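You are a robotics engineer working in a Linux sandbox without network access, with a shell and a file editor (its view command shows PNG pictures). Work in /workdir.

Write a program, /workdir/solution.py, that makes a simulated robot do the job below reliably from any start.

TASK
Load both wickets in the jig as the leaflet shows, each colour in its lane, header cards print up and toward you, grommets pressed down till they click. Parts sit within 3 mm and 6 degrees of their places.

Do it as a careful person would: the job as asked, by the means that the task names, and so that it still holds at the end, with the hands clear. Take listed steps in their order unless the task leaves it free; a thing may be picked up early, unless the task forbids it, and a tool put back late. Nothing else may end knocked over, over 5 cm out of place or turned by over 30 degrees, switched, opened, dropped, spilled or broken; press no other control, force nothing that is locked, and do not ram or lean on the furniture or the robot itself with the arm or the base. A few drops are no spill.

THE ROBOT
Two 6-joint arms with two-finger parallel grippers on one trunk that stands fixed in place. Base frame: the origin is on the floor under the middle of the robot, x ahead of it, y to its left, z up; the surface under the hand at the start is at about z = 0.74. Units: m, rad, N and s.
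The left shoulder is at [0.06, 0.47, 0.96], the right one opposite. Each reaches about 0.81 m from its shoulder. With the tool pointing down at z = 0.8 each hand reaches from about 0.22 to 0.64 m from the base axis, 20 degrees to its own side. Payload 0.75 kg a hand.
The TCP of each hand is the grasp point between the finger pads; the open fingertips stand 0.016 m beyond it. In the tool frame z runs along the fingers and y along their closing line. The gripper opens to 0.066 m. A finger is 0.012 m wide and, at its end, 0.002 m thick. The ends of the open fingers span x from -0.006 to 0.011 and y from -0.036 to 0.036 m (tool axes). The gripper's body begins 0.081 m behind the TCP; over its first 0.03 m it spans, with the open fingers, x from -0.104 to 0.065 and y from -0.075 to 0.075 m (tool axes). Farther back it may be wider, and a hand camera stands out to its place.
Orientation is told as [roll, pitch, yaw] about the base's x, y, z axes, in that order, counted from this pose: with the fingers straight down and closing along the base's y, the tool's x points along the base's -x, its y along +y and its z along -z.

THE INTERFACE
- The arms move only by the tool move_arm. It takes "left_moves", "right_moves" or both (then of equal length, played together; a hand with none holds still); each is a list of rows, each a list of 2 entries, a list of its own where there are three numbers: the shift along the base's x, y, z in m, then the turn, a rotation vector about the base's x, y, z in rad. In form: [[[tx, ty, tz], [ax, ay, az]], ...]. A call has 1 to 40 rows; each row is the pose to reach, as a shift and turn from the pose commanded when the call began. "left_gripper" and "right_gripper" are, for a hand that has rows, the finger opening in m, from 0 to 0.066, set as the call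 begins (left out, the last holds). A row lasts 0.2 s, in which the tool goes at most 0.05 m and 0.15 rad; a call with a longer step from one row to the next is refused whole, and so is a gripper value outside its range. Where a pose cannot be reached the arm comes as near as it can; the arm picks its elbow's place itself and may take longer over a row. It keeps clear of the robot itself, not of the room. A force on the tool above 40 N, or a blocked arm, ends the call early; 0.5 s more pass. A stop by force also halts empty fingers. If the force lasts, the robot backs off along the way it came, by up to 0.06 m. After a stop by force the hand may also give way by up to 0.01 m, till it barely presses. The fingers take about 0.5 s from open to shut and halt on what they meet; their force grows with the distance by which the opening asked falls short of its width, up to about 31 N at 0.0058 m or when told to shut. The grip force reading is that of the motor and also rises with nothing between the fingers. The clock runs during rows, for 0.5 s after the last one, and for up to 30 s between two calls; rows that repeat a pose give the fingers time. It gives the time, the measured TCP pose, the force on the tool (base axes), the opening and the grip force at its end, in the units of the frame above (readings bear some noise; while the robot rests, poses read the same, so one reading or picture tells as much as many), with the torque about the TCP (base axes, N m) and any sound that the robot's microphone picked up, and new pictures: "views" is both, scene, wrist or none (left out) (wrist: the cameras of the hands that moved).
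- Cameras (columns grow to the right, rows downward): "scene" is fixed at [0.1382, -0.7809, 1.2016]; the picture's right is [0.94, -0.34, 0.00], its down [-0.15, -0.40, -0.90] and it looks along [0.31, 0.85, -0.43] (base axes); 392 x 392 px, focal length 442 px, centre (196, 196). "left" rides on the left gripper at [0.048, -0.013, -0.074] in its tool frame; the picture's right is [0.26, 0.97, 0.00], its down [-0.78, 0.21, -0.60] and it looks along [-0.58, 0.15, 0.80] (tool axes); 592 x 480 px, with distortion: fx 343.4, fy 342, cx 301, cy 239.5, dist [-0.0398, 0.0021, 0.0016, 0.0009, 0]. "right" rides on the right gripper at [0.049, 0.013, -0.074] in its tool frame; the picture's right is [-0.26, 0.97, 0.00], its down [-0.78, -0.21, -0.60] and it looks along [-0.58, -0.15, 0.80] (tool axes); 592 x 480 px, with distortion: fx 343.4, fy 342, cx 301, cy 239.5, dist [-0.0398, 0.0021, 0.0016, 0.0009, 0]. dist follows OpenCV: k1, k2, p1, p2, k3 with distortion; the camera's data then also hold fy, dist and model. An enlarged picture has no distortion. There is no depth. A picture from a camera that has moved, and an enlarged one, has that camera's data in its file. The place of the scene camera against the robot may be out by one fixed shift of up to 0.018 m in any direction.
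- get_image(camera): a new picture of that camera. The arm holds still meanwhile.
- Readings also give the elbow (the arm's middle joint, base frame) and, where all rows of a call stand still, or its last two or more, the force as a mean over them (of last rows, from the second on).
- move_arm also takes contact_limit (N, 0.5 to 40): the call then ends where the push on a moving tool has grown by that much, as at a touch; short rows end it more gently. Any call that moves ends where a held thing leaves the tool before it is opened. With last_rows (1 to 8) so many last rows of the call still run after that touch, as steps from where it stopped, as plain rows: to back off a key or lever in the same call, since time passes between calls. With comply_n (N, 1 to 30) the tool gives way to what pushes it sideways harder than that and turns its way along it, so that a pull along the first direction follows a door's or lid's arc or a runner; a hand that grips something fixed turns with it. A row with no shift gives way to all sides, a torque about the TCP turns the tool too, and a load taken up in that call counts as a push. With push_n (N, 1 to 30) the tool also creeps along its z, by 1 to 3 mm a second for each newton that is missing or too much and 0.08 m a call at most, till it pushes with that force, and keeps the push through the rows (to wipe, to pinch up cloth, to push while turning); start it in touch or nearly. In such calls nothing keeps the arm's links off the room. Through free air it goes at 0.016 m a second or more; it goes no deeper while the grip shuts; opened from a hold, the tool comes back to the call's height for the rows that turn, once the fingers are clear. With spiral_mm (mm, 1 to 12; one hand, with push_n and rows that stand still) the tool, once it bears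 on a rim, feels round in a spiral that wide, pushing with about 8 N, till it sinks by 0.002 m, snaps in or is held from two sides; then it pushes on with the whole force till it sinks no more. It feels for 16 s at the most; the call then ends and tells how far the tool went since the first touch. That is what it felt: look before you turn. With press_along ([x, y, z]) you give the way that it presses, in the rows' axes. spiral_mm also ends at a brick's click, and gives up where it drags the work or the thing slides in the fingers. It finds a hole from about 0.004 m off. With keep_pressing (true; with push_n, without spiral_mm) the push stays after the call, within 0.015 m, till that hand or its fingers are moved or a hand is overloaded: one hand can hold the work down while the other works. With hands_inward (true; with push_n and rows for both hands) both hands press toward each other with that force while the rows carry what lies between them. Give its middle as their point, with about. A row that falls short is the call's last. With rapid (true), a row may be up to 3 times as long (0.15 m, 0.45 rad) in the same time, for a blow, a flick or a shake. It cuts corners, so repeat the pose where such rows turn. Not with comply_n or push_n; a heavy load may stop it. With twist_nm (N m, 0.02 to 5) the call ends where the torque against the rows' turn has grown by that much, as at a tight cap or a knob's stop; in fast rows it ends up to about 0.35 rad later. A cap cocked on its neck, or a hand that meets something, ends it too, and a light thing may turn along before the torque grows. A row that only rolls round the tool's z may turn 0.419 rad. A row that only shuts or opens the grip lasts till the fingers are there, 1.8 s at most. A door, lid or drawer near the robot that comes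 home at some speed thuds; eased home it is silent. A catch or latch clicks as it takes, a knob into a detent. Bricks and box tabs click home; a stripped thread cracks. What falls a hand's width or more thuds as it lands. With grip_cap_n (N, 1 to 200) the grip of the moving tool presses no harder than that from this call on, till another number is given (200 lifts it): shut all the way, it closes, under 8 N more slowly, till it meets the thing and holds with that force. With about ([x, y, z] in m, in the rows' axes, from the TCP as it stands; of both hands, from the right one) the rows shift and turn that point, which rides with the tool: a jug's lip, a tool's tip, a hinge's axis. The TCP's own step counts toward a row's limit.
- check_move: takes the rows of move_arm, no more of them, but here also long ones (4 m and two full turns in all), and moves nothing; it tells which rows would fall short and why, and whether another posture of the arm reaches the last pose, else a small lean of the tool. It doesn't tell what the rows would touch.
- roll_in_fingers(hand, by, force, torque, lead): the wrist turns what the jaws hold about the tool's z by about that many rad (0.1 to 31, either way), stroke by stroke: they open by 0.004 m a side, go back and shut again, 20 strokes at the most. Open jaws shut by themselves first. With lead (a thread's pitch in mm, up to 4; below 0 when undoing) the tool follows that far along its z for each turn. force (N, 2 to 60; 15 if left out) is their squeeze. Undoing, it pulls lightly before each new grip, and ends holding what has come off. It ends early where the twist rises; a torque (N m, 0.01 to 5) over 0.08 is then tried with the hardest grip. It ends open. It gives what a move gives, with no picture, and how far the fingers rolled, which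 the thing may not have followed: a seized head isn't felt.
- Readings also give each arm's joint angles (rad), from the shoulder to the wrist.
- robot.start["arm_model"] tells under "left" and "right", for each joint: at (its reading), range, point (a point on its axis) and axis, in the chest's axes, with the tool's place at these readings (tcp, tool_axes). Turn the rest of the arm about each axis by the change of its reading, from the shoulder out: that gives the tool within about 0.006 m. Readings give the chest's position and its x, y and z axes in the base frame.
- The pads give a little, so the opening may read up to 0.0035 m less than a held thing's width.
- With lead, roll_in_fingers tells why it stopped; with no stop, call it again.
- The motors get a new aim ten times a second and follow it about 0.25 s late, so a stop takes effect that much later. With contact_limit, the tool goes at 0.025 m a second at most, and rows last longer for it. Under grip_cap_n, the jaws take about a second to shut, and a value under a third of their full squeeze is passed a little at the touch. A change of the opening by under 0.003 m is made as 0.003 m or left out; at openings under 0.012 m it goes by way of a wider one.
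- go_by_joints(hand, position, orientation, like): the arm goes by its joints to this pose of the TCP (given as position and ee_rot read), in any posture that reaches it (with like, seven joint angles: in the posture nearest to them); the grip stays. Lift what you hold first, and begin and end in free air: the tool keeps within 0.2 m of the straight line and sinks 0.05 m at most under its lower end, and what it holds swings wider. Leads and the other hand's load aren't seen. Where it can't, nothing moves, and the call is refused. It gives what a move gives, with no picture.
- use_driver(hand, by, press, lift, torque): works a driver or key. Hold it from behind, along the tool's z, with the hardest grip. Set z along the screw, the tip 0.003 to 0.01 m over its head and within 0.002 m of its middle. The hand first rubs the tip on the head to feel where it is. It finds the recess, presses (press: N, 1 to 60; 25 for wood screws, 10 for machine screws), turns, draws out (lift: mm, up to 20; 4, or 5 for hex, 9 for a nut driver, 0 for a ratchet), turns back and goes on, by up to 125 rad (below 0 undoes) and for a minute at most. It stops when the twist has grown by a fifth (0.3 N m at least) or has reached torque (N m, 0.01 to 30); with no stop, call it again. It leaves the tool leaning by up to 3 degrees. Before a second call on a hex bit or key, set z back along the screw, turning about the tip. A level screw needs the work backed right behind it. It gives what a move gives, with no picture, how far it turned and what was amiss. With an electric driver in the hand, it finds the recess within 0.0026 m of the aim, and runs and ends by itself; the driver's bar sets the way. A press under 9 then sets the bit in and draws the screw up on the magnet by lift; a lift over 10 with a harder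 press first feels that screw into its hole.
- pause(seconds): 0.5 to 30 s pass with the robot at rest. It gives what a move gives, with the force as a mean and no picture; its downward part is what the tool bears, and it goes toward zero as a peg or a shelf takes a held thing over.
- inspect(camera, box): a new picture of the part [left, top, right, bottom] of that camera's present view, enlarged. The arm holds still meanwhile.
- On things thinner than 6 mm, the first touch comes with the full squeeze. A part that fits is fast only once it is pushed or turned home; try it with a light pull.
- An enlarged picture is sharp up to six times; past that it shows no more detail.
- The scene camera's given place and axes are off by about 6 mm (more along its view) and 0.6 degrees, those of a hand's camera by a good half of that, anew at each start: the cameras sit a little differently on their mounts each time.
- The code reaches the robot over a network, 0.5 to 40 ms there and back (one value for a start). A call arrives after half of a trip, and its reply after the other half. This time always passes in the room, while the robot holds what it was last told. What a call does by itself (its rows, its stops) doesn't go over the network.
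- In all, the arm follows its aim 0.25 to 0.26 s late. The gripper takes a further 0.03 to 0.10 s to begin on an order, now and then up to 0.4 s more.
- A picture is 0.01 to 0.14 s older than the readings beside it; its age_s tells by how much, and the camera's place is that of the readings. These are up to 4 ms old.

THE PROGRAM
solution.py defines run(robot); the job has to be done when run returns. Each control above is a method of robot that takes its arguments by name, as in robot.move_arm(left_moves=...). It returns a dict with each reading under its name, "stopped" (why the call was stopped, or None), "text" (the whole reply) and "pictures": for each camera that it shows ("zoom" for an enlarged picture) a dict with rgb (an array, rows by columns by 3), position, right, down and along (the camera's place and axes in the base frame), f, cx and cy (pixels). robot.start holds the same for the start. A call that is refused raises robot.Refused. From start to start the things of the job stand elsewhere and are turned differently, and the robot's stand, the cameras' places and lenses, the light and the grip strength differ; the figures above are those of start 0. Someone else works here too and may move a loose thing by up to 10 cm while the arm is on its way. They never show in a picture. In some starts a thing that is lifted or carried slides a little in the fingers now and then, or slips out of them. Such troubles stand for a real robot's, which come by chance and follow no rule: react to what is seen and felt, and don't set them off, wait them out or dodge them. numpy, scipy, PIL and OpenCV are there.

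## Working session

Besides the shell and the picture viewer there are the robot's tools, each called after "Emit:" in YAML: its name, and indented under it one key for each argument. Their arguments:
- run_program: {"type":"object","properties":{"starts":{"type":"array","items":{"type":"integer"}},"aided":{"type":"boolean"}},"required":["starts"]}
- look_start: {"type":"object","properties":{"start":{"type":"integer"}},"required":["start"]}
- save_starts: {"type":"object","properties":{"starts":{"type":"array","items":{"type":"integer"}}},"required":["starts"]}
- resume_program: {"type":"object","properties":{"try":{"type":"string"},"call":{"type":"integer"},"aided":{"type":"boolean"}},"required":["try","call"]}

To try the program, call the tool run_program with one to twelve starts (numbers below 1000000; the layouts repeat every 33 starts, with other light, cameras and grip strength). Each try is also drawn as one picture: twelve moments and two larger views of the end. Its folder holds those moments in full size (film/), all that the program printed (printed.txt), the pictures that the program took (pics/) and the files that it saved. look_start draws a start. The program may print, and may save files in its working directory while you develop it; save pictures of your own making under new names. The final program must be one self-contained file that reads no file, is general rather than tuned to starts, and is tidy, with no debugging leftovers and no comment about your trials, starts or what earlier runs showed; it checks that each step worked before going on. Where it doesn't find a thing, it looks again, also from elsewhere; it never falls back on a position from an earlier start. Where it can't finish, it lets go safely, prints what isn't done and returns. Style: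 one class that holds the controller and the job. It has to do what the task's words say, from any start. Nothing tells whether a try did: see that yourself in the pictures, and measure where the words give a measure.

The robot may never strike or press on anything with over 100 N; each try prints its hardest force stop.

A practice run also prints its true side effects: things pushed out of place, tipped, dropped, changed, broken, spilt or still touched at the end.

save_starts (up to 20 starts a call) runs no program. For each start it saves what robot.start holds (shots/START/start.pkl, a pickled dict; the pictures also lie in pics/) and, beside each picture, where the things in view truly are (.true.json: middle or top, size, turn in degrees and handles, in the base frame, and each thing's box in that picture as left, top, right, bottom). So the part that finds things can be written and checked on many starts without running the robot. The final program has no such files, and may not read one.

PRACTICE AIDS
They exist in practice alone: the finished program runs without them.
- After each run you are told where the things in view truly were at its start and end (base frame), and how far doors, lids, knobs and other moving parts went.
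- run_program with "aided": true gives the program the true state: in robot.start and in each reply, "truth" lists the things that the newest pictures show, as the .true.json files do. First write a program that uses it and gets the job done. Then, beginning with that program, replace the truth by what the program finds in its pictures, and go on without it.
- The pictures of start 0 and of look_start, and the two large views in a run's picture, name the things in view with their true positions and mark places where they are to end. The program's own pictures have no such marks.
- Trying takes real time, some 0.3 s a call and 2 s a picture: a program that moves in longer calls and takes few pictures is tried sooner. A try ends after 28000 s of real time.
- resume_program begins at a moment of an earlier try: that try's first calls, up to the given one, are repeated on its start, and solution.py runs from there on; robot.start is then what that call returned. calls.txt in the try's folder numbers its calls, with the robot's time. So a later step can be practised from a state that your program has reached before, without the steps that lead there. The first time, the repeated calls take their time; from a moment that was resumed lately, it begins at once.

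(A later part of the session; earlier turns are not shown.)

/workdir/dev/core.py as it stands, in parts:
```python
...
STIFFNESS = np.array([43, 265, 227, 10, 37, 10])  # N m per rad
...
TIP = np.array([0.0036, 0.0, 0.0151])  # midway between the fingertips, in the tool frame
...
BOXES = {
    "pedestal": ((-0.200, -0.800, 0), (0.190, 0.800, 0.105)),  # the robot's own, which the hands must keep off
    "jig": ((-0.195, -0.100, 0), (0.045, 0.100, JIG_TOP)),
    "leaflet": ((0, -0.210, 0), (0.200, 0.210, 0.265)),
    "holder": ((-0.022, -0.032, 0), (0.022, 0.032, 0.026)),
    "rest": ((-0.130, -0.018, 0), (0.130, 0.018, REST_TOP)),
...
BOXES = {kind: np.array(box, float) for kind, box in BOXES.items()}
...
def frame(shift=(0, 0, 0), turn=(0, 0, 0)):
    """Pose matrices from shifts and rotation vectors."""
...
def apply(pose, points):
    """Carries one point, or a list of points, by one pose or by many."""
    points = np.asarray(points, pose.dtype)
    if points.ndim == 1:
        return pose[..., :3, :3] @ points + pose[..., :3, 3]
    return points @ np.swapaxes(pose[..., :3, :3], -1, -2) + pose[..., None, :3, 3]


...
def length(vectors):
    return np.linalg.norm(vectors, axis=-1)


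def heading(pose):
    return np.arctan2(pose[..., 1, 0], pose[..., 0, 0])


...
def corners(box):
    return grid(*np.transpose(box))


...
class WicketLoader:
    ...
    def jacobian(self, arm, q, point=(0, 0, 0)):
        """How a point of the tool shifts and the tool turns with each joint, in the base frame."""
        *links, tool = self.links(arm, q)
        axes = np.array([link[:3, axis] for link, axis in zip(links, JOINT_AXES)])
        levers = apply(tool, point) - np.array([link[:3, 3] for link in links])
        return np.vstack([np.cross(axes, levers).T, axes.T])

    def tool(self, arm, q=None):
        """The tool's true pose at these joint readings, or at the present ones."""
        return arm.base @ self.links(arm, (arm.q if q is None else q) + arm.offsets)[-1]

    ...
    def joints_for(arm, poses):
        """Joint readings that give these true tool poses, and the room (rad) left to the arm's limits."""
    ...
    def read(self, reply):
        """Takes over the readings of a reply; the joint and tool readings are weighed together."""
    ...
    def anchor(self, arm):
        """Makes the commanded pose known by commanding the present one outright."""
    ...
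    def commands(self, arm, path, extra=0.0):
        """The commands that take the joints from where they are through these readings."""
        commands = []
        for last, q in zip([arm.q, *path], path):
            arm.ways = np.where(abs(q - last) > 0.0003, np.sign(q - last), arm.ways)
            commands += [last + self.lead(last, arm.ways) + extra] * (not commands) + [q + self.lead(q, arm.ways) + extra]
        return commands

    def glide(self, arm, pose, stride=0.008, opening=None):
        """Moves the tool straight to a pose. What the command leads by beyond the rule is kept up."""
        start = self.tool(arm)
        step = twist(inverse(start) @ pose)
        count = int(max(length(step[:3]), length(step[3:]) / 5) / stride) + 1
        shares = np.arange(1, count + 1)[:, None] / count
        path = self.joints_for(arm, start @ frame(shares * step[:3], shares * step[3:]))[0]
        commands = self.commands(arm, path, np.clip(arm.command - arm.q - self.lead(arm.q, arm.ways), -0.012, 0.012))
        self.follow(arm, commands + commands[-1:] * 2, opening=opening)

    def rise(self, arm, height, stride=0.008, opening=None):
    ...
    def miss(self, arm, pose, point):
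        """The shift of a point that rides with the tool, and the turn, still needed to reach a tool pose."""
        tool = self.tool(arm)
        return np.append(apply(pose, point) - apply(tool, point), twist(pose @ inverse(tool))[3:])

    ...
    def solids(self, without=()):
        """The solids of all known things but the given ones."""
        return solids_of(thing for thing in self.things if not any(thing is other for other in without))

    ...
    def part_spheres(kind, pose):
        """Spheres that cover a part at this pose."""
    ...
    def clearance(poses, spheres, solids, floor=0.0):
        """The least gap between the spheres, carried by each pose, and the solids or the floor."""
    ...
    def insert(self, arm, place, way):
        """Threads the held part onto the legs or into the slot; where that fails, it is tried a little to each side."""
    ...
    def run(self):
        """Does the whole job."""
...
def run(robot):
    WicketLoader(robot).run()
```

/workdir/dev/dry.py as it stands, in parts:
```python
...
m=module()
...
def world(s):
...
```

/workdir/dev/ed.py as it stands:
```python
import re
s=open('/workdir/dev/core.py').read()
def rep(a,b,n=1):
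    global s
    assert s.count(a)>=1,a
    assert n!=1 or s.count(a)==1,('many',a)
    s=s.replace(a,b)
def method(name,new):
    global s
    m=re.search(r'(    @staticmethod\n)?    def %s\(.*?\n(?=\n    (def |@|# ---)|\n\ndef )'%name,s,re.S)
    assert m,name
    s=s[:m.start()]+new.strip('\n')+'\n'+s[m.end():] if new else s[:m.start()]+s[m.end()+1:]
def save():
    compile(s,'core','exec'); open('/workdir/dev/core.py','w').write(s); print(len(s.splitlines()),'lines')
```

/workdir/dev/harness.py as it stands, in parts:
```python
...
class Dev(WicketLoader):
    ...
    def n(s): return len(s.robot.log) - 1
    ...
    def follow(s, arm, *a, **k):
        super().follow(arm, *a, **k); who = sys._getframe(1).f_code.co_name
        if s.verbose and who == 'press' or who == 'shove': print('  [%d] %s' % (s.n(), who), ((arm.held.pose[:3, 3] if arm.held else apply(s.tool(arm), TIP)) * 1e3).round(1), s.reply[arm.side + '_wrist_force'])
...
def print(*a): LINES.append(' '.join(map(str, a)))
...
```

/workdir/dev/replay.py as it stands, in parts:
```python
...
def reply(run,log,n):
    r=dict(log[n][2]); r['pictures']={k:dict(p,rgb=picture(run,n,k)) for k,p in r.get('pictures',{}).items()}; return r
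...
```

```bash
cd /workdir; sed -n 1200,1606p dev/core.py
```

```text
                                     for arm, costs in ((giver, picks), (taker, sets)))
                    costs = first.min(1) + second.min(1) + cramped[chosen] + length(spots[chosen, :3, 3] - thing.pose[:3, 3])
                    best = np.argsort(costs)[:80]
                    chosen = chosen[best]
                routes.append(Record(cost=costs[best[0]] + DETOUR, arm=giver, hold=first[best[0]].argmin(), spot=spots[chosen[0]]))
        route = min(routes, key=lambda route: route.cost)
        route.thing, route.width, route.hold = thing, holds.widths[route.hold], holds.poses[route.hold]
        return route

    def loose(self, kind):
        """The parts of a kind that aren't placed yet, from right to left."""
        return sorted((thing for thing in self.of_kind(kind) if not thing.placed), key=lambda thing: thing.pose[1, 3])

    def choose(self, place):
        """The route of the loose part that suits a place: one that is astray, else the one on the same side."""
        things = self.loose(place.kind)
        if not things:
            raise Trouble(f"no {place.kind} was found")
        rank = sum(other.kind == place.kind and not other.thing and other.pose[1, 3] < place.pose[1, 3] for other in self.places)
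        routes = [self.plan(thing, place) for thing in things]
        costs = [length(thing.pose[:3, 3] - place.pose[:3, 3]) if place.kind in WADS else 10 * abs(n - rank)
                 for n, thing in enumerate(things)]
        return routes[np.argmin([min(route.cost, 30) + cost - 50 * route.thing.astray for route, cost in zip(routes, costs)])]

    def far_grommet(self):
        """A route that brings near a grommet which the loaded jig would put out of easy reach, or None."""
        later, holds = solids_of(self.places[:-4]), self.holds("grommet")
        for thing, place in zip(self.loose("grommet"), sorted(self.places[-4:], key=lambda place: place.pose[1, 3])):
            now = self.solids(without=[thing])
            if self.grasp_for(thing, holds, np.concatenate([now, later])).cost > self.grasp_for(thing, holds, now).cost + 0.5:
                route = self.plan(thing, place, later)
                if route.cost < np.inf:
                    return route
        return None

    def via(self, arm, kind, spots, holds, costs, solids):
        """The costs of the holds with the strain at each spot added; only the cheapest holds are tried."""
        tried = np.argsort(costs)[:40]
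        total = np.full((len(spots), len(costs)), np.inf)
        some = Record(poses=holds.poses[tried], widths=holds.widths[tried])
        total[:, tried] = costs[tried] + self.strain(arm, kind, spots, some, solids)
        return total

    # ---------------------------------------------------------------- handling

    def go_over(self, arm, pose, opening=None):
        """Travels to a tool pose in free air."""
        self.take_turn(arm)
        self.travel(arm, self.joints_for(arm, pose)[0], opening)

    def measure(self, thing, view, doubt):
        """Measures a resting thing anew. False if it doesn't show where it was."""
        fit = self.fit_resting(thing.kind, thing.pose, [view], doubt, [thing])
        if fit.count < 15 or fit.support < (0.6 if fit.colour > 0.4 else 0.75):
            return False
        thing.pose = fit.pose
        return True

    def confirm(self, arm, thing, doubt):
        """Measures a part with the hand's camera, or strikes it."""
        if not self.measure(thing, self.look(arm), doubt):
            self.forget(thing)
            raise Trouble(f"the {thing.kind} isn't where it was")

    def reach(self, route):
        """Measures a part from close by and brings the fingers to its hold, but no deeper than what lies under them."""
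        arm, thing, hold = route.arm, route.thing, route.hold
        clear = apply(thing.pose, corners(BOXES[thing.kind]))[:, 2].max() - apply(thing.pose @ hold, TIP)[2] + 0.02
        self.go_over(arm, raised(thing.pose @ hold, clear + 0.01), OPEN)
        for doubt in (0.003, 0.001):
            self.settle(arm, raised(thing.pose @ hold, clear))
            self.confirm(arm, thing, doubt)
        tips = apply(thing.pose @ hold, finger_blocks(self.gape(route.width))[:2, ::2].reshape(-1, 3))
        pose = raised(thing.pose @ hold, max((ground(tips, self.solids()) - tips[:, 2]).max() - 0.0005, 0))
        self.set_fingers(arm, self.gape(route.width))
        self.approach(arm, raised(pose, 0.005), TIP, 0.0008)
        self.sink(arm, pose, TIP)

    def grasp(self, route):
        """Shuts the fingers on a part."""
        arm, thing = route.arm, route.thing
        self.reach(route)
        self.set_fingers(arm, 0, SQUEEZE.get(thing.kind, 200))
        for _ in range(3):
            if arm.opening > route.width + 0.002:  # the fingertips drag on what lies under them
                self.nod(arm, 0.0007)
        if not route.width - 0.0045 < arm.opening < route.width + 0.002:
            self.forget(thing)
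            raise Trouble(f"the fingers missed the {thing.kind}")
        arm.grip = inverse(self.tool(arm)) @ thing.pose
        arm.grip[1, 3] = inverse(route.hold)[1, 3]
        arm.held, arm.width = thing, arm.opening

    def shove(self, thing):
        """Drags a part that the fingers can't get round into the open, with their shut tips pressed on its top."""
        kind, solids, holds = thing.kind, self.solids(without=[thing]), self.holds(thing.kind)
        shifts = grid(np.linspace(-0.04, 0.04, 9), np.linspace(-0.04, 0.04, 9), [0])
        gaps = [self.clearance(frame(share * shifts + (0, 0, 0.001)), self.part_spheres(kind, thing.pose), solids, floor=-1)
                for share in (0, 0.2, 0.5, 0.8, 1.1)]
        shifts = shifts[np.min(gaps, 0) >= np.minimum(gaps[0], 0.0005)]
        costs = [holds.costs + self.strain(arm, kind, frame(0.7 * shifts) @ thing.pose, holds, solids) for arm in self.arms]
        costs = np.min(costs, (0, 2)) + 10 * length(shifts)
        yaws, leans = grid(np.radians(np.arange(0, 360, 15)), np.radians(np.arange(-40, 41, 10))).T
        tools = frame(apply(thing.pose, BOXES[kind].mean(0) * (1, 1, 2))) @ spin(2, yaws) @ spin(1, -leans) @ DOWN @ frame(-TIP)
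        pushes = Record(poses=inverse(thing.pose) @ tools, widths=np.zeros(len(tools)), costs=0)
        route = self.grasp_for(thing, pushes, solids)
        if route.cost + costs.min() == np.inf:
            raise Trouble(f"the {kind} can't be reached")
        arm, shift = route.arm, shifts[costs.argmin()]
        self.reach(route)
        start, lag = self.tool(arm), np.zeros(3)
        for share in np.minimum(np.arange(12) / 4, 1):
            goal = frame(share * shift) @ start
            q = self.joints_for(arm, frame(lag) @ goal)[0]
            self.follow(arm, self.commands(arm, [q], -4 * self.jacobian(arm, q, TIP)[2] / STIFFNESS)[1:] * 2, 0.004)
            lag += 0.4 * self.miss(arm, goal, TIP)[:3] * (1, 1, 0)
        thing.pose = frame(self.miss(arm, start, TIP)[:3] * (-1, -1, 0)) @ thing.pose
        self.let_go(arm)
        self.confirm(arm, thing, 0.01)

    def pick(self, route):
        """Takes a part up and measures how it sits in the fingers."""
        self.grasp(route)
        self.rise(route.arm, 0.035, 0.005)
        self.check_grip(route.arm, self.look(route.arm))

    def check_grip(self, arm, view):
        """Measures how the held part sits in the fingers."""
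        thing, tool = arm.held, self.tool(arm, view.q)
        force = self.reply[arm.side + "_grip_force"] * (thing.kind == "grommet")
        squash = inverse(arm.grip) @ np.diag([1, 1 - SQUASH * force, 1, 1]) @ arm.grip
        fits = []
        for spread in ((0.002, 0.0007, 0.002, 0.015, 0.04, 0.015), (0.005, 0.001, 0.005, 0.04, 0.25, 0.04)):
            fits.append(self.locate(thing.kind, thing.pose @ squash, [view], spread, tool @ frame(TIP), [thing]))
            if fits[0].support > 0.75:
                break
        fit = max(fits, key=lambda fit: fit.merit)
        if fit.support < 0.5:
            raise Trouble(f"the {thing.kind} doesn't show in the fingers")
        thing.pose = fit.pose @ np.linalg.inv(squash)
        arm.grip = inverse(tool) @ thing.pose

    def lower(self, arm, pose):
        """Brings the held part to just over a pose, or as near to it as the fingertips allow."""
        tips = apply(pose @ inverse(arm.grip), finger_blocks(arm.opening)[:2].reshape(-1, 3))
        bottom = apply(pose, corners(BOXES[arm.held.kind]))[:, 2].min()
        pose = raised(pose, max(bottom - tips[:, 2].min(), 0)) @ inverse(arm.grip)
        middle = apply(arm.grip, BOXES[arm.held.kind].mean(0))
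        self.glide(arm, raised(pose, 0.003), 0.004)
        for _ in range(6):
            self.trim(arm, pose, middle, 0.0007, 5)
            if self.miss(arm, pose, middle)[2] > -0.002:
                return
            self.nod(arm, -0.002)

    def press(self, arm, pose):
        """Pushes the held grommet down on its line, harder step by step, and tells whether it snapped home."""
        point, snaps = arm.grip[:3, 3], self.snaps
        push = -2 * self.jacobian(arm, arm.q, point)[2] / STIFFNESS  # 2 N more
        self.set_fingers(arm, 0)
        for _ in range(20):
            self.follow(arm, [arm.command + push + self.correction(arm, pose, point)] * 2, 0.004)
            if self.snaps > snaps or self.reply[arm.side + "_wrist_force"][2] > 32:
                break
        arm.ways = np.zeros(6)
        self.follow(arm, [arm.q + self.lead(arm.q, arm.ways)] * 2, 0.01)
        self.trim(arm, pose, point, 0.0005, 6)
        return self.snaps > snaps

    def let_go(self, arm):
        """Opens the fingers and draws them up clear of the part."""
        arm.held = None
        self.set_fingers(arm, self.gape(arm.opening + 0.002))
        self.nod(arm, 0.006)
        self.rise(arm, 0.045)
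        self.set_fingers(arm, OPEN)

    def put_down(self, arm, spot):
        """Puts the held part down at a free spot."""
        self.go_over(arm, raised(spot, 0.03) @ inverse(arm.grip))
        with suppress(Trouble):
            self.check_grip(arm, self.look(arm))
        self.settle(arm, raised(spot, 0.012) @ inverse(arm.grip))
        self.lower(arm, spot)
        thing = arm.held
        self.let_go(arm)
        thing.pose, thing.astray = spot, True
        self.confirm(arm, thing, 0.002)

    def set_aside(self, arm):
        """Puts the held part down wherever it can be taken up afresh."""
        thing, solids = arm.held, self.solids(without=[arm.held])
        attitude = seats(thing.kind)[0] if thing.kind in FLAT else thing.pose
        spots, costs = self.spots(thing.kind, grounded(thing.kind, attitude), solids)
        hold = Record(poses=inverse(arm.grip)[None], widths=np.array([arm.opening]))
        costs += self.strain(arm, thing.kind, spots, hold, solids)[:, 0]
        if np.min(costs, initial=np.inf) == np.inf:
            costs = length(spots[:, :3, 3] - thing.pose[:3, 3])
        self.rise(arm, max(0.1 - thing.pose[2, 3], 0))
        self.put_down(arm, spots[costs.argmin()])

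    def measure_wicket(self, lane, view):
        """Measures how a wicket stands in its slot, from all views since it was last touched."""
        lane.views.append(view)
        guess = lane.wicket.pose
        fit = self.locate("wicket", guess, lane.views, (0.0007, 0.0005, 0.0007, 0.02, 0.04, 0.02), guess, [lane.wicket])
        if fit.support > 0.5 and fit.count > 10:
            lane.wicket.pose = fit.pose

    def mouth(self, place, way):
        """The pose at which a part begins to go onto the legs or into the slot."""
        if place.kind == "wicket":
            return raised(place.pose, JIG_TOP - SLOT_FLOOR) @ way
        wicket = place.lane.wicket.pose
        turn = wrap(2 * heading(wicket)) / 2
        leg = (place.pose[1, 3] - place.lane.y) * np.sign(wicket[1, 1])
        return frame(apply(wicket, (0, leg, BOXES["wicket"][1, 2])), (0, 0, turn)) @ way

    def aim(self, arm, place, way):
        """Holds the part where the camera sees it beside its target, measures both, and gives the mouth."""
        kind, mouth = place.kind, self.mouth(place, way)
        ahead = -(mouth @ inverse(arm.grip))[:3, 0] * (1, 1, 0)
        ahead /= length(ahead)
        if kind in FLAT:
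            height = max(mouth[2, 3] - 0.014 - BOXES[kind][1, 2], place.pose[2, 3] + 0.012)
            beside = frame((0, 0, height - mouth[2, 3]) - 0.032 * ahead) @ mouth
        else:
            beside = frame(0.014 * ahead + (0, 0, 0.008)) @ mouth
        self.go_over(arm, raised(beside, mouth[2, 3] + 0.02 - beside[2, 3]) @ inverse(arm.grip))
        self.settle(arm, beside @ inverse(arm.grip))
        view = self.look(arm)
        self.check_grip(arm, view)
        if kind == "wicket":
            fit = self.locate("jig", np.eye(4), [view], (0.001, 0.001, 0.0007, 0.002, 0.002, 0.003), mouth, self.of_kind("jig"))
            return fit.pose @ mouth if fit.support > 0.6 else mouth
        self.measure_wicket(place.lane, view)
        mouth = self.mouth(place, way)
        self.rise(arm, mouth[2, 3] + 0.012 - arm.held.pose[2, 3])
        return mouth

    def thread(self, arm, mouth):
        """Feeds the held part through its mouth in short steps, kept on its line till it is guided or stalls."""
        pose, point = mouth @ inverse(arm.grip), arm.grip[:3, 3]
        self.settle(arm, raised(pose, 0.008), point)
        arc = arm.base[:3, :3] @ self.jacobian(arm, arm.q, point)[:3, 1]
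        aimed = np.inf
        for _ in range(20):
            height = -self.miss(arm, pose, point)[2]
            if height < -0.006 or height > aimed + 0.009:
                return
            aimed = min(aimed, height) - 0.002
            if height > -0.002:
                line = frame(arc / arc[2] * (height + 0.001)) @ pose
                self.trim(arm, line, point, 0.0005 + 0.1 * max(height - 0.002, 0), 8 if height > 0.001 else 1)
            self.nod(arm, -0.002)

    def insert(self, arm, place, way):
        """Threads the held part onto the legs or into the slot; where that fails, it is tried a little to each side."""
        for ahead, aside in ((0, 0), (0, 0), (1, 0), (-1, 0), (0, 1), (0, -1), (2, 0), (-2, 0)):
            mouth = self.aim(arm, place, way)
            self.thread(arm, frame(0.0013 * self.tool(arm)[:3, :2] @ (ahead, aside) * (1, 1, 0)) @ mouth)
            place.lane.views = []
            self.check_grip(arm, self.look(arm))
            if arm.held.pose[2, 3] < mouth[2, 3] - 0.004:
                return
            self.nod(arm, 0.012)
            self.rise(arm, 0.012)
        raise Trouble(f"the {place.kind} doesn't go in")

    @staticmethod
    def is_threaded(thing, place):
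        """Whether a part is on the legs, or in the slot, of an open place."""
        top = JIG_TOP if place.kind == "wicket" else SLOT_FLOOR + BOXES["wicket"][1, 2]
        return (thing.kind == place.kind and not place.thing and thing.pose[2, 3] < top - 0.003
                and thing.pose[2, 2] > 0.9 and length((thing.pose - place.pose)[:2, 3]) < 0.007)

    @staticmethod
    def misfit(thing, place):
        """How far a part's middle is from where it belongs."""
        return length(middle_of(thing.kind, thing.pose) - middle_of(place.kind, place.pose))

    def seat(self, arm, place):
        """Lowers the threaded part home, presses a grommet till it snaps, lets go, and measures how it sits."""
        thing, poses = arm.held, place.pose @ self.ways(place.kind)
        pose = poses[np.argmin(abs(wrap(heading(poses) - heading(thing.pose))))]
        self.lower(arm, pose)
        if thing.kind == "grommet" and not thing.snapped:
            thing.snapped = self.press(arm, pose @ inverse(arm.grip))
        self.let_go(arm)
        thing.pose, place.tries = pose, place.tries + 1
        views = [self.look(arm), self.look_at(arm, middle_of(thing.kind, pose), 0.18, -0.7 * arm.outward, 0.1)]
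        place.lane.views = [view for view in views if view]
        fit = self.fit_anyhow(thing.kind, pose, place.lane.views, 0.003 if thing.kind == "wicket" else 0.0015, [thing])
        if fit.support > 0.5:
            thing.pose = fit.pose
        if thing.kind == "wicket":
            place.lane.wicket = thing
        if place.tries == 3 or self.misfit(thing, place) < 0.0025 and thing.snapped == (thing.kind == "grommet"):
            thing.placed, place.thing = True, thing

    # ---------------------------------------------------------------- the job

    def read_lanes(self, views):
        """Lays out the places of all parts in the leaflet's order; the labels tell each lane's colour."""
        def blueness(y):
            spots = LABEL[0] + (0, y, 0) + grid(np.linspace(0.1, 0.9, 5), np.linspace(0.1, 0.9, 9), [0]) * (LABEL[1] - LABEL[0])
            return sum(sample(self.likeness(view, "blue") - self.likeness(view, "pink"),
                              project(view, apply(inverse(view.camera), spots))[None]).sum() for view in views)

        blue = max((LANE_Y, -LANE_Y), key=blueness)
        self.lanes = [Record(y=y, colour=colour, wicket=None, views=[]) for y, colour in zip((blue, -blue), WADS)]
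        self.places, height = [], SLOT_FLOOR
        for layer in ("wicket", "backing", "wad", "wad", "header", "grommet"):
            for lane, leg in product(self.lanes, (LEG_Y, -LEG_Y) if layer == "grommet" else (0,)):
                kind = lane.colour if layer == "wad" else layer
                self.places.append(Record(kind=kind, lane=lane, pose=frame((0, lane.y + leg, height)), thing=None, tries=0))
            height = JIG_TOP if layer == "wicket" else height + BOXES[kind][1, 2]

    def get_ready(self):
        """Calibrates both arms and finds all things."""
        views = []
        for arm in self.arms:
            self.anchor(arm)
        for arm in self.arms:
            views += self.prepare_arm(arm) + self.overview(arm)
        self.add("pedestal", self.arms[0].base @ frame((0, 0, TABLE_Z)))
        self.read_lanes(views)
        self.survey(views, TABLE, self.missing())
        self.check_holders()

    def recover(self):
        """Frees the hands after a trouble."""
        for arm in self.arms:
            if arm.held and arm.opening < arm.width / 2:
                self.forget(arm.held)
                arm.held = None
            if arm.held and not any(self.is_threaded(arm.held, place) for place in self.places):
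                self.set_aside(arm)
            elif arm.opening < OPEN - 0.003:
                self.let_go(arm)

    def persist(self, step, *arguments):
        """Repeats a step till it tells that it is done; a posture in which it went wrong is shunned from then on."""
        for _ in range(12):
            try:
                self.recover()
                self.search()
                if step(*arguments):
                    return
            except (Trouble, self.robot.Refused) as trouble:
                print("Trouble:", trouble)
                self.active.shunned.append(self.active.q)
        raise Trouble("too many troubles")

    def free(self, thing):
        """Brings a part that can't be taken to its place from where it lies into a better position."""
        route = self.grasp_for(thing, self.holds(thing.kind), self.solids(without=[thing]))
        if route.cost < np.inf:
            self.pick(route)
            self.set_aside(route.arm)
        else:
            self.shove(thing)

    def fetch_grommet(self):
        """Brings one far grommet near. True when there is none."""
        route = self.far_grommet()
        if route:
            self.pick(route)
            self.put_down(route.arm, route.spot)
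        return not route

    def fill(self, place):
        """Does the next step toward having a part in a place. True when it is in."""
        for thing in self.loose(place.kind):
            if self.is_threaded(thing, place):
                route = self.grasp_for(thing, self.holds(thing.kind), self.solids(without=[thing]))
                self.grasp(route)
                self.seat(route.arm, place)
                return thing.placed
        route = self.choose(place)
        if route.cost == np.inf:
            self.free(route.thing)
        elif route.spot is None:
            self.pick(route)
            self.insert(route.arm, place, route.way)
            self.seat(route.arm, place)
        else:
            self.pick(route)
            self.put_down(route.arm, route.spot)
        return route.thing.placed

    def run(self):
        """Does the whole job."""
        try:
            self.get_ready()
            for place in self.places:
                if place.kind != "grommet":
                    self.persist(self.fetch_grommet)
                self.persist(self.fill, place)
        except (Trouble, self.robot.Refused) as trouble:
            print("Giving up:", trouble)
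        for arm in self.arms:
            self.park(arm)


def run(robot):
    WicketLoader(robot).run()
```

```bash
cd /workdir; cat dev/harness.py; cat dev/e2.py; cat dev/e5.py; cat dev/build.py; cat dev/ckpt.py; ls runs | tail -8; nproc
```

```text
# ======================= DEV HARNESS =======================
import pickle, time, traceback, sys
np.set_printoptions(precision=4, suppress=True, linewidth=200)
class Tap:
    """logs all calls; pictures are stored in the run's pics folder anyway"""
    def __init__(s, robot):
        s._r = robot; s.start = robot.start; s.Refused = robot.Refused; s.log = [('start', {}, s.strip(robot.start))]
    def strip(s, r):
        d = dict(r); d['pictures'] = {k: {a: b for a, b in p.items() if a != 'rgb'} for k, p in r.get('pictures', {}).items()}
        return d
    def __getattr__(s, name):
        f = getattr(s._r, name)
        def g(**k):
            try: r = f(**k)
            except s.Refused as e:
                s.log.append((name, k, {'refused': str(e)})); print('REFUSED', name, e); raise
            s.log.append((name, k, s.strip(r)))
            if r.get('stopped'): print('  [%d] STOPPED' % (len(s.log) - 1), r['stopped'])
            odd = [x[:120] for x in r.get('text', '').split('\n') if x and not x.startswith(('left', 'right', 'chest', 'time', 'truth', 'stopped', 'stops so far', 'force stops', 'taken', 'heard: snap'))]
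            if odd: print('  [%d] TEXT' % (len(s.log) - 1), odd)
            return r
        return g
def draw(view, kind, pose, solids=np.zeros((0, 6, 4)), im=None, col=(0, 255, 0)):
    if im is None: im = np.ascontiguousarray(np.clip(view.image * (0.6 + 0.4 * view.free[..., None]), 0, 255).astype('u1'))
    P, D = WicketLoader.visible_edges(view, kind, pose, solids, 5)
    for u in project(view, apply(inverse(view.camera) @ pose, P)):
        if abs(u).max() < 2000: cv2.circle(im, (int(u[0] + .5), int(u[1] + .5)), 0, col, -1)
    return im
def desc(r):
    h=r.hold; x=-h[:3,0]; tip=apply(h,TIP)
    yaw=np.degrees(np.arctan2(-h[0,1],h[1,1])); lean=np.degrees(np.arcsin(x[2]))
    return '%s %s c%.1f y%.0f l%.0f at(%.0f,%.0f,%.0f)%s'%(r.thing.kind[:4],r.arm.side[0],r.cost,yaw,lean,*(tip*1e3),'' if r.spot is None else ' VIA(%.0f,%.0f,%.0f,%.0f)'%(*(r.spot[:3,3]*1e3),np.degrees(heading(r.spot))))
def six(T):
    d=twist(T); return '(%.1f %.1f %.1f|%.1f %.1f %.1f)'%(*(d[:3]*1e3),*np.degrees(d[3:]))
class Dev(WicketLoader):
    verbose = True
    fits = None
    def n(s): return len(s.robot.log) - 1
    def look(s, arm):
        v = super().look(arm); v.n = s.n(); return v
    def locate(s, kind, guess, views, spread, *a, **k):
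        t = time.time(); f = super().locate(kind, guess, views, spread, *a, **k)
        if s.fits is None: s.fits = []
        s.fits.append(dict(kind=kind, guess=guess, pose=f.pose, support=f.support, views=[(v.n, v.arm.side, v.camera.copy(), v.focal, v.centre) for v in views]))
        if s.verbose:
            print('  [%d] #%d %s %s s%.2f n%d c%.1f %s' % (s.n(), len(s.fits) - 1, sys._getframe(1).f_code.co_name[:9], kind[:4], f.support, f.count, f.colour, six(inverse(guess) @ f.pose)))
        return f
    def truth_of(s, thing):
        if getattr(s, 'slot', None) is None: s.slot = inverse(s.arms[0].base)[:3, 3]; s.slot = np.array([0.48 if s.slot[0] < 0.505 else 0.53, round(s.slot[1] / 0.05) * 0.05, 0.74])
        key = {'holder': 'holder', 'leaflet': 'leaflet', 'rest': 'rest'}.get(thing.kind, thing.kind)
        c = s.slot + middle_of(thing.kind, thing.pose)
        for l in s.robot.log[::-1]:
            if l[2].get('pictures'):
                T = [t for t in l[2].get('truth') or [] if key in t['name']]
                if T:
                    t = min(T, key=lambda t: length(c - t['centre'])); return 'true%s y%.0f t%.0f' % (((t['centre'] - c) * 1e3).round(), t['yaw'] + 90, t['tilt'])
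                return ''
        return ''
    def add(s, kind, pose, astray=False):
        t = super().add(kind, pose, astray)
        if astray: print('  [%d] FOUND' % s.n(), kind, (middle_of(kind, pose) * 1e3).round(), 'y%.0f t%.0f' % (np.degrees(heading(pose)), np.degrees(np.arccos(pose[2, 2]))), s.truth_of(t))
        return t
    def best_fit(s, kind, views, area):
        t = time.time(); n = len(s.fits or []); f = super().best_fit(kind, views, area)
        print('  [%d] best_fit %s %.0fs #%d' % (s.n(), kind, time.time() - t, n), ' '.join('%.2f' % f['support'] for f in s.fits[n:]), '-> %.2f' % f.support if f else '')
        s.extra = getattr(s, 'extra', None) or []
        s.extra.append(dict(kind=kind, area=area, views=[(v.n, v.arm.side, v.q, v.opening) for v in views], things=[dict(vars(t)) for t in s.things], places=[(p.kind, p.pose) for p in s.places if not p.thing],
                            arms=[{k: getattr(a, k) for k in ('base', 'offsets', 'mount', 'table_colour')} for a in s.arms]))
        return f
    def fill(s, place):
        s.verbose = place.kind in VERBOSE; s.at = [p is place for p in s.places].index(True)
        return super().fill(place)
    def travel(s, arm, goal, opening=None):
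        drops = globals().get('DROPS', {}); at = getattr(s, 'at', None)
        if arm.held and drops.get(at):
            share = drops[at].pop(0); follow = s.follow
            def cut(arm, wp, stride, opening):
                wp = np.array(wp); path = np.vstack([np.linspace(a, b, 20) for a, b in zip(wp, wp[1:])])
                d = np.cumsum(np.append(0, length(np.diff(s.tool(arm, path)[:, :2, 3], axis=0)) + 1e-5))
                follow(arm, list(path[:max(2, np.searchsorted(d, share * d[-1]))][::5]), stride)
            s.follow = cut
            try: super().travel(arm, goal, opening)
            finally: del s.follow
            print('  [%d] DROP' % s.n(), arm.held.kind, (middle_of(arm.held.kind, arm.held.pose) * 1e3).round())
            s.set_fingers(arm, min(arm.opening + 0.012, OPEN)); s.set_fingers(arm, 0)
            raise Trouble('dropped')
        super().travel(arm, goal, opening)
    def grasp(s, r):
        print('[%d] PICK' % s.n(), desc(r) if hasattr(r, 'spot') else 'AGAIN ' + r.thing.kind); return super().grasp(r)
    def shove(s, thing):
        p = thing.pose; print('[%d] SHOVE' % s.n()); super().shove(thing); print('  [%d] shoved' % s.n(), six(inverse(p) @ thing.pose))
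    def seat(s, arm, place):
        t = arm.held; super().seat(arm, place); f = s.fits[-1]
        print('  [%d] seated' % s.n(), ((middle_of(t.kind, t.pose) - middle_of(t.kind, place.pose)) * 1e3).round(1), 's%.2f' % f['support'], s.truth_of(t), 'snap' * t.snapped)
    def thread(s, arm, mouth):
        n = s.n(); super().thread(arm, mouth)
        print('  [%d] thread x%d (%.1f %.1f %.1f)' % (s.n(), s.n() - n, *((arm.held.pose - mouth)[:3, 3] * 1e3)))
    def lower(s, arm, pose):
        n = s.n(); super().lower(arm, pose)
        if s.verbose: print('  [%d] lower x%d (%.1f %.1f %.1f)' % (s.n(), s.n() - n, *((arm.held.pose - pose)[:3, 3] * 1e3)), s.reply[arm.side + '_wrist_force'])
    def follow(s, arm, *a, **k):
        super().follow(arm, *a, **k); who = sys._getframe(1).f_code.co_name
        if s.verbose and who == 'press' or who == 'shove': print('  [%d] %s' % (s.n(), who), ((arm.held.pose[:3, 3] if arm.held else apply(s.tool(arm), TIP)) * 1e3).round(1), s.reply[arm.side + '_wrist_force'])
    def set_fingers(s, arm, o, *a):
        super().set_fingers(arm, o, *a)
        if s.verbose and o == 0: print('  [%d] shut %.1f mm %.0f N' % (s.n(), arm.opening * 1e3, s.reply[arm.side + '_grip_force']))
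_print = print; LINES = []
def print(*a): LINES.append(' '.join(map(str, a)))
def restore(tap):
    import base64, zlib
    job = Dev.__new__(Dev); job.__dict__.update(pickle.loads(zlib.decompress(base64.b64decode(STATE)))); job.robot = tap
    for arm in job.arms: arm.rectify = Dev.describe_arm(arm.side, job.start0).rectify
    job.read(tap.start); job.get_ready = lambda: None
    fill = job.fill; job.fill = lambda place: bool(place.thing) or fill(place)
    return job
def run(robot):
    tap = Tap(robot); job = restore(tap) if 'STATE' in globals() else Dev(tap); t = time.time(); LINES.clear()
    try: experiment(job)
    except Exception: print(traceback.format_exc()); _print(LINES[-1][-600:])
    finally:
        if type(robot).__name__ == 'Fake': _print('\n'.join(LINES))
    _print('real %.0f s' % (time.time() - t), [x[:70] for x in LINES if x.startswith(('Trouble', 'Giving', 'Not done', 'Done'))][:8])
    if type(robot).__name__ != 'Fake':
        open('dev.txt', 'w').write('\n'.join(LINES) + '\n')
        pickle.dump(dict(log=tap.log, fits=job.fits, extra=getattr(job, 'extra', None)), open('log.pkl', 'wb'))
    return job
VERBOSE = ('grommet',)
def experiment(job):
    job.verbose = False
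    job.run()
    job.robot.get_image(camera='scene')
VERBOSE = ()
DROPS = {2: [0.5], 5: [0.6], 9: [0.5], 11: [0.4], 12: [0.7]}
def experiment(job):
    job.verbose = False; job.patience = 12
    job.run()
    job.robot.get_image(camera='scene')
import sys
s=open('/workdir/dev/core.py').read()
if len(sys.argv)>1: s+=open('/workdir/dev/harness.py').read()+open(f'/workdir/dev/{sys.argv[1]}.py').read()
if len(sys.argv)>2: s+='\nSTATE=%r\n'%open(f'/workdir/dev/state_{sys.argv[2]}.txt').read()
compile(s,'solution.py','exec'); open('/workdir/solution.py','w').write(s); print('built',len(s.splitlines()),'lines')
import sys,io,contextlib,base64,zlib,copy; sys.path.insert(0,'/workdir/dev')
from replay import *
run,call=sys.argv[1],int(sys.argv[2]); m=module(src=rundir(run)+'/solution.py')
old=m.WicketLoader.recover
def recover(s):
    if s.n()>=call:
        d={k:v for k,v in s.__dict__.items() if k not in ('robot','fits','reply','get_ready','fetch_grommet','fill')}
        if 'start0' not in d:
            st=s.robot.start; d['start0']=dict(st,pictures={k:dict(p,rgb=np.zeros(p['rgb'].shape,'u1')) for k,p in st['pictures'].items()})
        for a in s.arms: a.rectify=None; a.sightings=[]
        for l in s.lanes: l.views=[]
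        open(f'/workdir/dev/state_{run}_{s.n()}.txt','w').write(base64.b64encode(zlib.compress(pickle.dumps(d))).decode())
        sys.stderr.write(f'checkpoint {run}_{s.n()}\n'); raise End
    old(s)
m.WicketLoader.recover=recover
with contextlib.redirect_stdout(io.StringIO()):
    try: m.run(Fake(run))
    except End as e: sys.stderr.write(str(e))
026_start1
026_start2
026_start3
027_start0
028_start0
029_start3
030_start1
031_start1
2
```

```bash
cd /workdir/dev; cat dry.py; cat jigs.json | head -c 600; ls ../shots | head -40 | tr '\n' ' '
```

```text
import sys,json,time; sys.path.insert(0,'/workdir/dev')
from replay import *
m=module()
NAMES={'wire wicket':'wicket','backing card':'backing','header card':'header','blue bag wad':'blue','pink bag wad':'pink','rubber grommet':'grommet','wire holder':'holder'}
J=json.load(open('/workdir/dev/jigs.json')); J.update({'3':(.48,.15),'4':(.48,-.1)})
def world(s):
    st=pickle.load(open(f'/workdir/shots/{s}/start.pkl','rb')); job=m.Dev(m.Tap(m.Record(start=st,Refused=Exception))); job.verbose=False
    T={}
    for c in ['scene','left','right']:
        for t in json.load(open(f'/workdir/shots/{s}/pics/000_{c}.true.json'))['things']: T[(t['name'],tuple(t['centre']))]=t
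    x,y=J[str(s)]; base=m.frame((-x,-y,-.74))
    for a in job.arms: a.base=base
    job.add('jig',np.eye(4)); job.add('pedestal',base@m.frame((0,0,.74))); job.add('leaflet',m.frame((.17,0,0)))
    for (n,c),t in T.items():
        k=NAMES.get(n)
        if k and k!='holder': job.add(k,base@m.frame(c,(0,0,np.radians(t['yaw']+90)))@m.frame(-m.BOXES[k].mean(0)))
    for w in job.of_kind('wicket'): job.add('holder',m.raised(w.pose,-.005))
    for card in job.of_kind("backing"): job.add("rest", card.pose @ m.frame((-0.03, 0, -m.REST_TOP)))
    arm=m.Record(table_colour=np.zeros(3,'f4')); job.likeness=lambda v,k:np.zeros((4,4),'f4')
    job.read_lanes([]); return job
def dry(job):
    out=[]
    while len(job.of_kind('grommet'))>0:
        r=job.far_grommet()
        if not r: break
        out.append('EARLY '+m.desc(r)); r.thing.pose=r.spot
        if len(out)>4: break
    for place in job.places:
        if not [t for t in job.of_kind(place.kind) if not t.placed]: 
            t=job.add(place.kind,place.pose); t.placed=True; place.thing=t; continue
        try:
          for k in range(4):
            r=job.choose(place)
            if r.cost>LIM or r.spot is not None: out.append(m.desc(r))
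            if r.spot is None: break
            r.thing.pose=r.spot
          r.thing.pose=place.pose; r.thing.placed=True; place.thing=r.thing
        except m.Trouble as e: out.append('!!'+str(e))
    return out
LIM=4
if __name__=='__main__':
  for s in sys.argv[1:]:
    job=world(int(s)); t=time.time()
    gap=min(job.clearance(th.pose[None],job.part_spheres(th.kind,np.eye(4)),job.solids()[:1],-1)[0] for th in job.things[3:])
    print(s,J[s],'gap%.0f'%(gap*1e3),' | '.join(dry(job)),'%.0fs'%(time.time()-t),flush=True)
{"0": [0.48, 0], "1": [0.48, 0.1], "2": [0.48, 0.1], "3": [0.48, 0.1], "4": [0.48, -0.05], "5": [0.48, 0], "6": [0.48, 0.1], "7": [0.53, 0.05], "8": [0.53, 0], "9": [0.53, -0.05], "10": [0.53, 0.05], "11": [0.48, 0.05], "12": [0.53, 0], "13": [0.48, 0.15], "14": [0.53, 0.15], "15": [0.48, 0], "16": [0.53, 0], "17": [0.48, 0.1], "18": [0.48, 0.1], "19": [0.48, -0.05], "20": [0.48, -0.05], "21": [0.53, 0.15], "22": [0.53, 0.1], "23": [0.53, 0.05], "24": [0.48, 0.1], "25": [0.48, -0.05], "26": [0.48, 0.05], "27": [0.48, 0.1], "28": [0.48, 0.1], "29": [0.48, 0.1], "30": [0.53, 0.1], "31": [0.48, 00 1 10 11 12 13 14 15 16 17 18 19 2 20 21 22 23 24 25 26 27 28 29 3 30 31 32 4 5 6 7 8 9 
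```

```bash
cd /workdir/dev; cat > t10.py <<'E'
from dry import *
import cv2
ims=[]
for s in [1,19,21,22]:
    job=world(s); im=np.full((420,520,3),255,'u1')
    for t in job.things:
        if t.kind in('pedestal','leaflet'): continue
        P=m.apply(t.pose,m.corners(m.BOXES[t.kind]))[[0,2,6,4],:2]
        cv2.polylines(im,[np.int32(np.c_[260-P[:,1]*700,130-P[:,0]*700])],True,{'blue':(255,0,0),'pink':(200,0,255),'grommet':(0,0,255)}.get(t.kind,(0,90,120)),1)
        if t.kind in m.WADS:
            sp=job.part_spheres(t.kind,np.eye(4)); g=job.clearance(t.pose[None],sp,job.solids()[:1],-1)[0]
            if g<0.02: print(s,t.kind,'gap %.1f'%(g*1e3),(P*1e3).round().tolist(),'yaw %.0f'%np.degrees(m.heading(t.pose)))
    cv2.putText(im,str(s),(5,20),0,.7,(0,0,0)); ims.append(im)
cv2.imwrite('t.png',np.vstack([np.hstack(ims[:2]),np.hstack(ims[2:])]))
E
python t10.py
```

```text
1 blue gap 3.5 [[-199.0, 103.0], [-202.0, 159.0], [-17.0, 169.0], [-14.0, 113.0]] yaw 3
1 pink gap 19.3 [[-264.0, -174.0], [-263.0, -118.0], [-78.0, -122.0], [-79.0, -178.0]] yaw -1
19 pink gap 3.0 [[-212.0, -165.0], [-214.0, -109.0], [-28.0, -103.0], [-26.0, -159.0]] yaw 2
21 blue gap 7.0 [[-234.0, 141.0], [-223.0, 196.0], [-40.0, 161.0], [-51.0, 106.0]] yaw -11
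21 pink gap 0.3 [[-222.0, -154.0], [-217.0, -98.0], [-32.0, -118.0], [-37.0, -174.0]] yaw -6
22 blue gap 2.1 [[-217.0, 115.0], [-213.0, 170.0], [-27.0, 157.0], [-31.0, 102.0]] yaw -4
22 pink gap 18.2 [[-218.0, -199.0], [-226.0, -143.0], [-42.0, -117.0], [-34.0, -173.0]] yaw 8
```

View /workdir/dev/t.png

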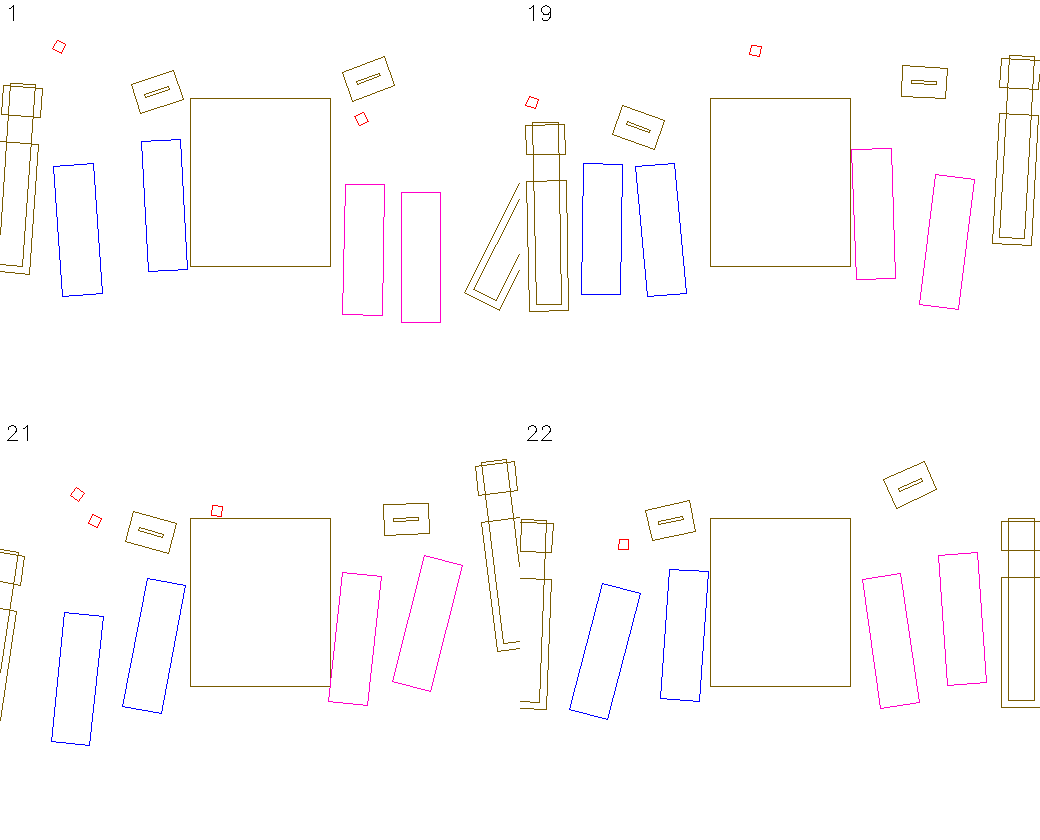

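```bash
cd /workdir; python - <<'E'
import sys; sys.path.insert(0,'/workdir/dev')
from ed import *
rep('''        start, lag = self.tool(arm), np.zeros(3)
        for share in np.minimum(np.arange(12) / 4, 1):
            goal = frame(share * shift) @ start
            q = self.joints_for(arm, frame(lag) @ goal)[0]
            self.follow(arm, self.commands(arm, [q], -4 * self.jacobian(arm, q, TIP)[2] / STIFFNESS)[1:] * 2, 0.004)
            lag += 0.4 * self.miss(arm, goal, TIP)[:3] * (1, 1, 0)
        thing.pose''','''        start = self.tool(arm)
        for _ in range(4):
            way = self.miss(arm, frame(shift) @ start, TIP)[:3] * (1, 1, 0) @ arm.base[:3, :3]
            if length(way) > 0.005:
                rows = [[(share * way).tolist(), [0, 0, 0]] for share in np.clip(np.linspace(-0.3, 1, 20), 0, 1)]
                self.read(self.robot.move_arm(**{arm.side + "_moves": rows}, push_n=4))
        self.anchor(arm)
        thing.pose''')
save()
E
python - <<'E'
s=open('/workdir/dev/harness.py').read()
s=s.replace('''    def set_fingers(s, arm, o, *a):''','''    def read(s, reply):
        r = super().read(reply)
        if sys._getframe(1).f_code.co_name == 'shove': print('  [%d] shove' % s.n(), (apply(s.tool(s.active), TIP) * 1e3).round(1), s.reply[s.active.side + '_wrist_force'])
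        return r
    def set_fingers(s, arm, o, *a):''')
open('/workdir/dev/harness.py','w').write(s)
E
time python dev/ckpt.py 031_start1 528; grep -n "SHOVE\|PICK\|Trouble" runs/031_start1/dev.txt | tail -12
```

```text
1607 lines
38:[528] SHOVE
52:[557] SHOVE
66:[584] SHOVE
80:[610] SHOVE
94:[636] SHOVE
108:[664] SHOVE
122:[690] SHOVE
136:[716] SHOVE
150:[743] SHOVE
164:[769] SHOVE
178:[795] SHOVE
192:[825] SHOVEcheckpoint 031_start1_528

real	1m9.570s
user	1m18.275s
sys	0m3.215s
```

```bash
cd /workdir; cat > dev/e6.py <<'E'
VERBOSE = ('grommet',)
class Enough(BaseException): pass
def experiment(job):
    job.verbose = False; old = job.recover
    def recover():
        if sum('SHOVE' in x or x.startswith('Trouble') for x in LINES) > 3: raise Enough
        old()
    job.recover = recover
    with suppress(Enough): job.run()
    job.robot.get_image(camera='scene')
E
python dev/build.py e6 031_start1_528
```

```text
built 1751 lines
```

Emit:
resume_program:
  try: "031_start1"
  call: 528
  aided: true

```text
start 1: the program ran to its end; ended at 1656 s after 581 calls; force stops 0; side effects: none; picture: runs/032_start1/film.png
truly, at the start (base frame, m): wire wicket middle [0.534, 0.247, 0.786], turned -72.0 degrees; backing card middle [0.369, 0.451, 0.756], turned -94.0 degrees; blue bag wad middle [0.372, 0.236, 0.747], turned -87.0 degrees; blue bag wad middle [0.337, 0.36, 0.747], turned -86.0 degrees; header card middle [0.521, 0.44, 0.756], turned -94.0 degrees; wire wicket middle [0.553, -0.055, 0.786], turned -70.0 degrees; backing card middle [0.318, -0.259, 0.756], turned -117.0 degrees; pink bag wad middle [0.309, -0.048, 0.747], turned -91.0 degrees; pink bag wad middle [0.298, -0.13, 0.747], turned -90.0 degrees; header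 card middle [0.453, -0.328, 0.756], turned -117.0 degrees; rubber grommet middle [0.599, 0.387, 0.746], turned -29.0 degrees; rubber grommet middle [0.347, 0.516, 0.746], turned -39.0 degrees; rubber grommet middle [0.496, -0.045, 0.746], turned -155.0 degrees; wire holder middle [0.534, 0.247, 0.753], turned -72.0 degrees; card rest middle [0.36, -0.28, 0.747], turned -117.0 degrees; wire holder middle [0.553, -0.055, 0.753], turned -70.0 degrees
truly, at the end (base frame, m): wire wicket middle [0.48, 0.152, 0.786], turned -90.0 degrees; blue bag wad middle [0.402, 0.151, 0.791], turned -89.0 degrees; blue bag wad middle [0.403, 0.152, 0.777], turned -90.0 degrees; header card middle [0.474, 0.152, 0.8], turned -89.0 degrees; wire wicket middle [0.48, 0.048, 0.786], turned -90.0 degrees; backing card middle [0.403, 0.047, 0.768], turned -90.0 degrees; pink bag wad middle [0.403, 0.048, 0.777], turned 90.0 degrees; pink bag wad middle [0.403, 0.048, 0.791], turned -90.0 degrees; header card middle [0.475, 0.048, 0.8], turned -90.0 degrees; rubber grommet middle [0.48, 0.064, 0.808], turned -52.0 degrees; rubber grommet middle [0.48, 0.136, 0.809], turned 174.0 degrees; rubber grommet middle [0.48, 0.168, 0.809], turned 169.0 degrees; rubber grommet middle [0.48, 0.032, 0.808], turned -156.0 degrees; card rest middle [0.416, 0.447, 0.747], turned -94.0 degrees; card rest middle [0.359, -0.282, 0.747], turned -116.0 degrees
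real 409 s ["Trouble: the pink isn't where it was"]
```

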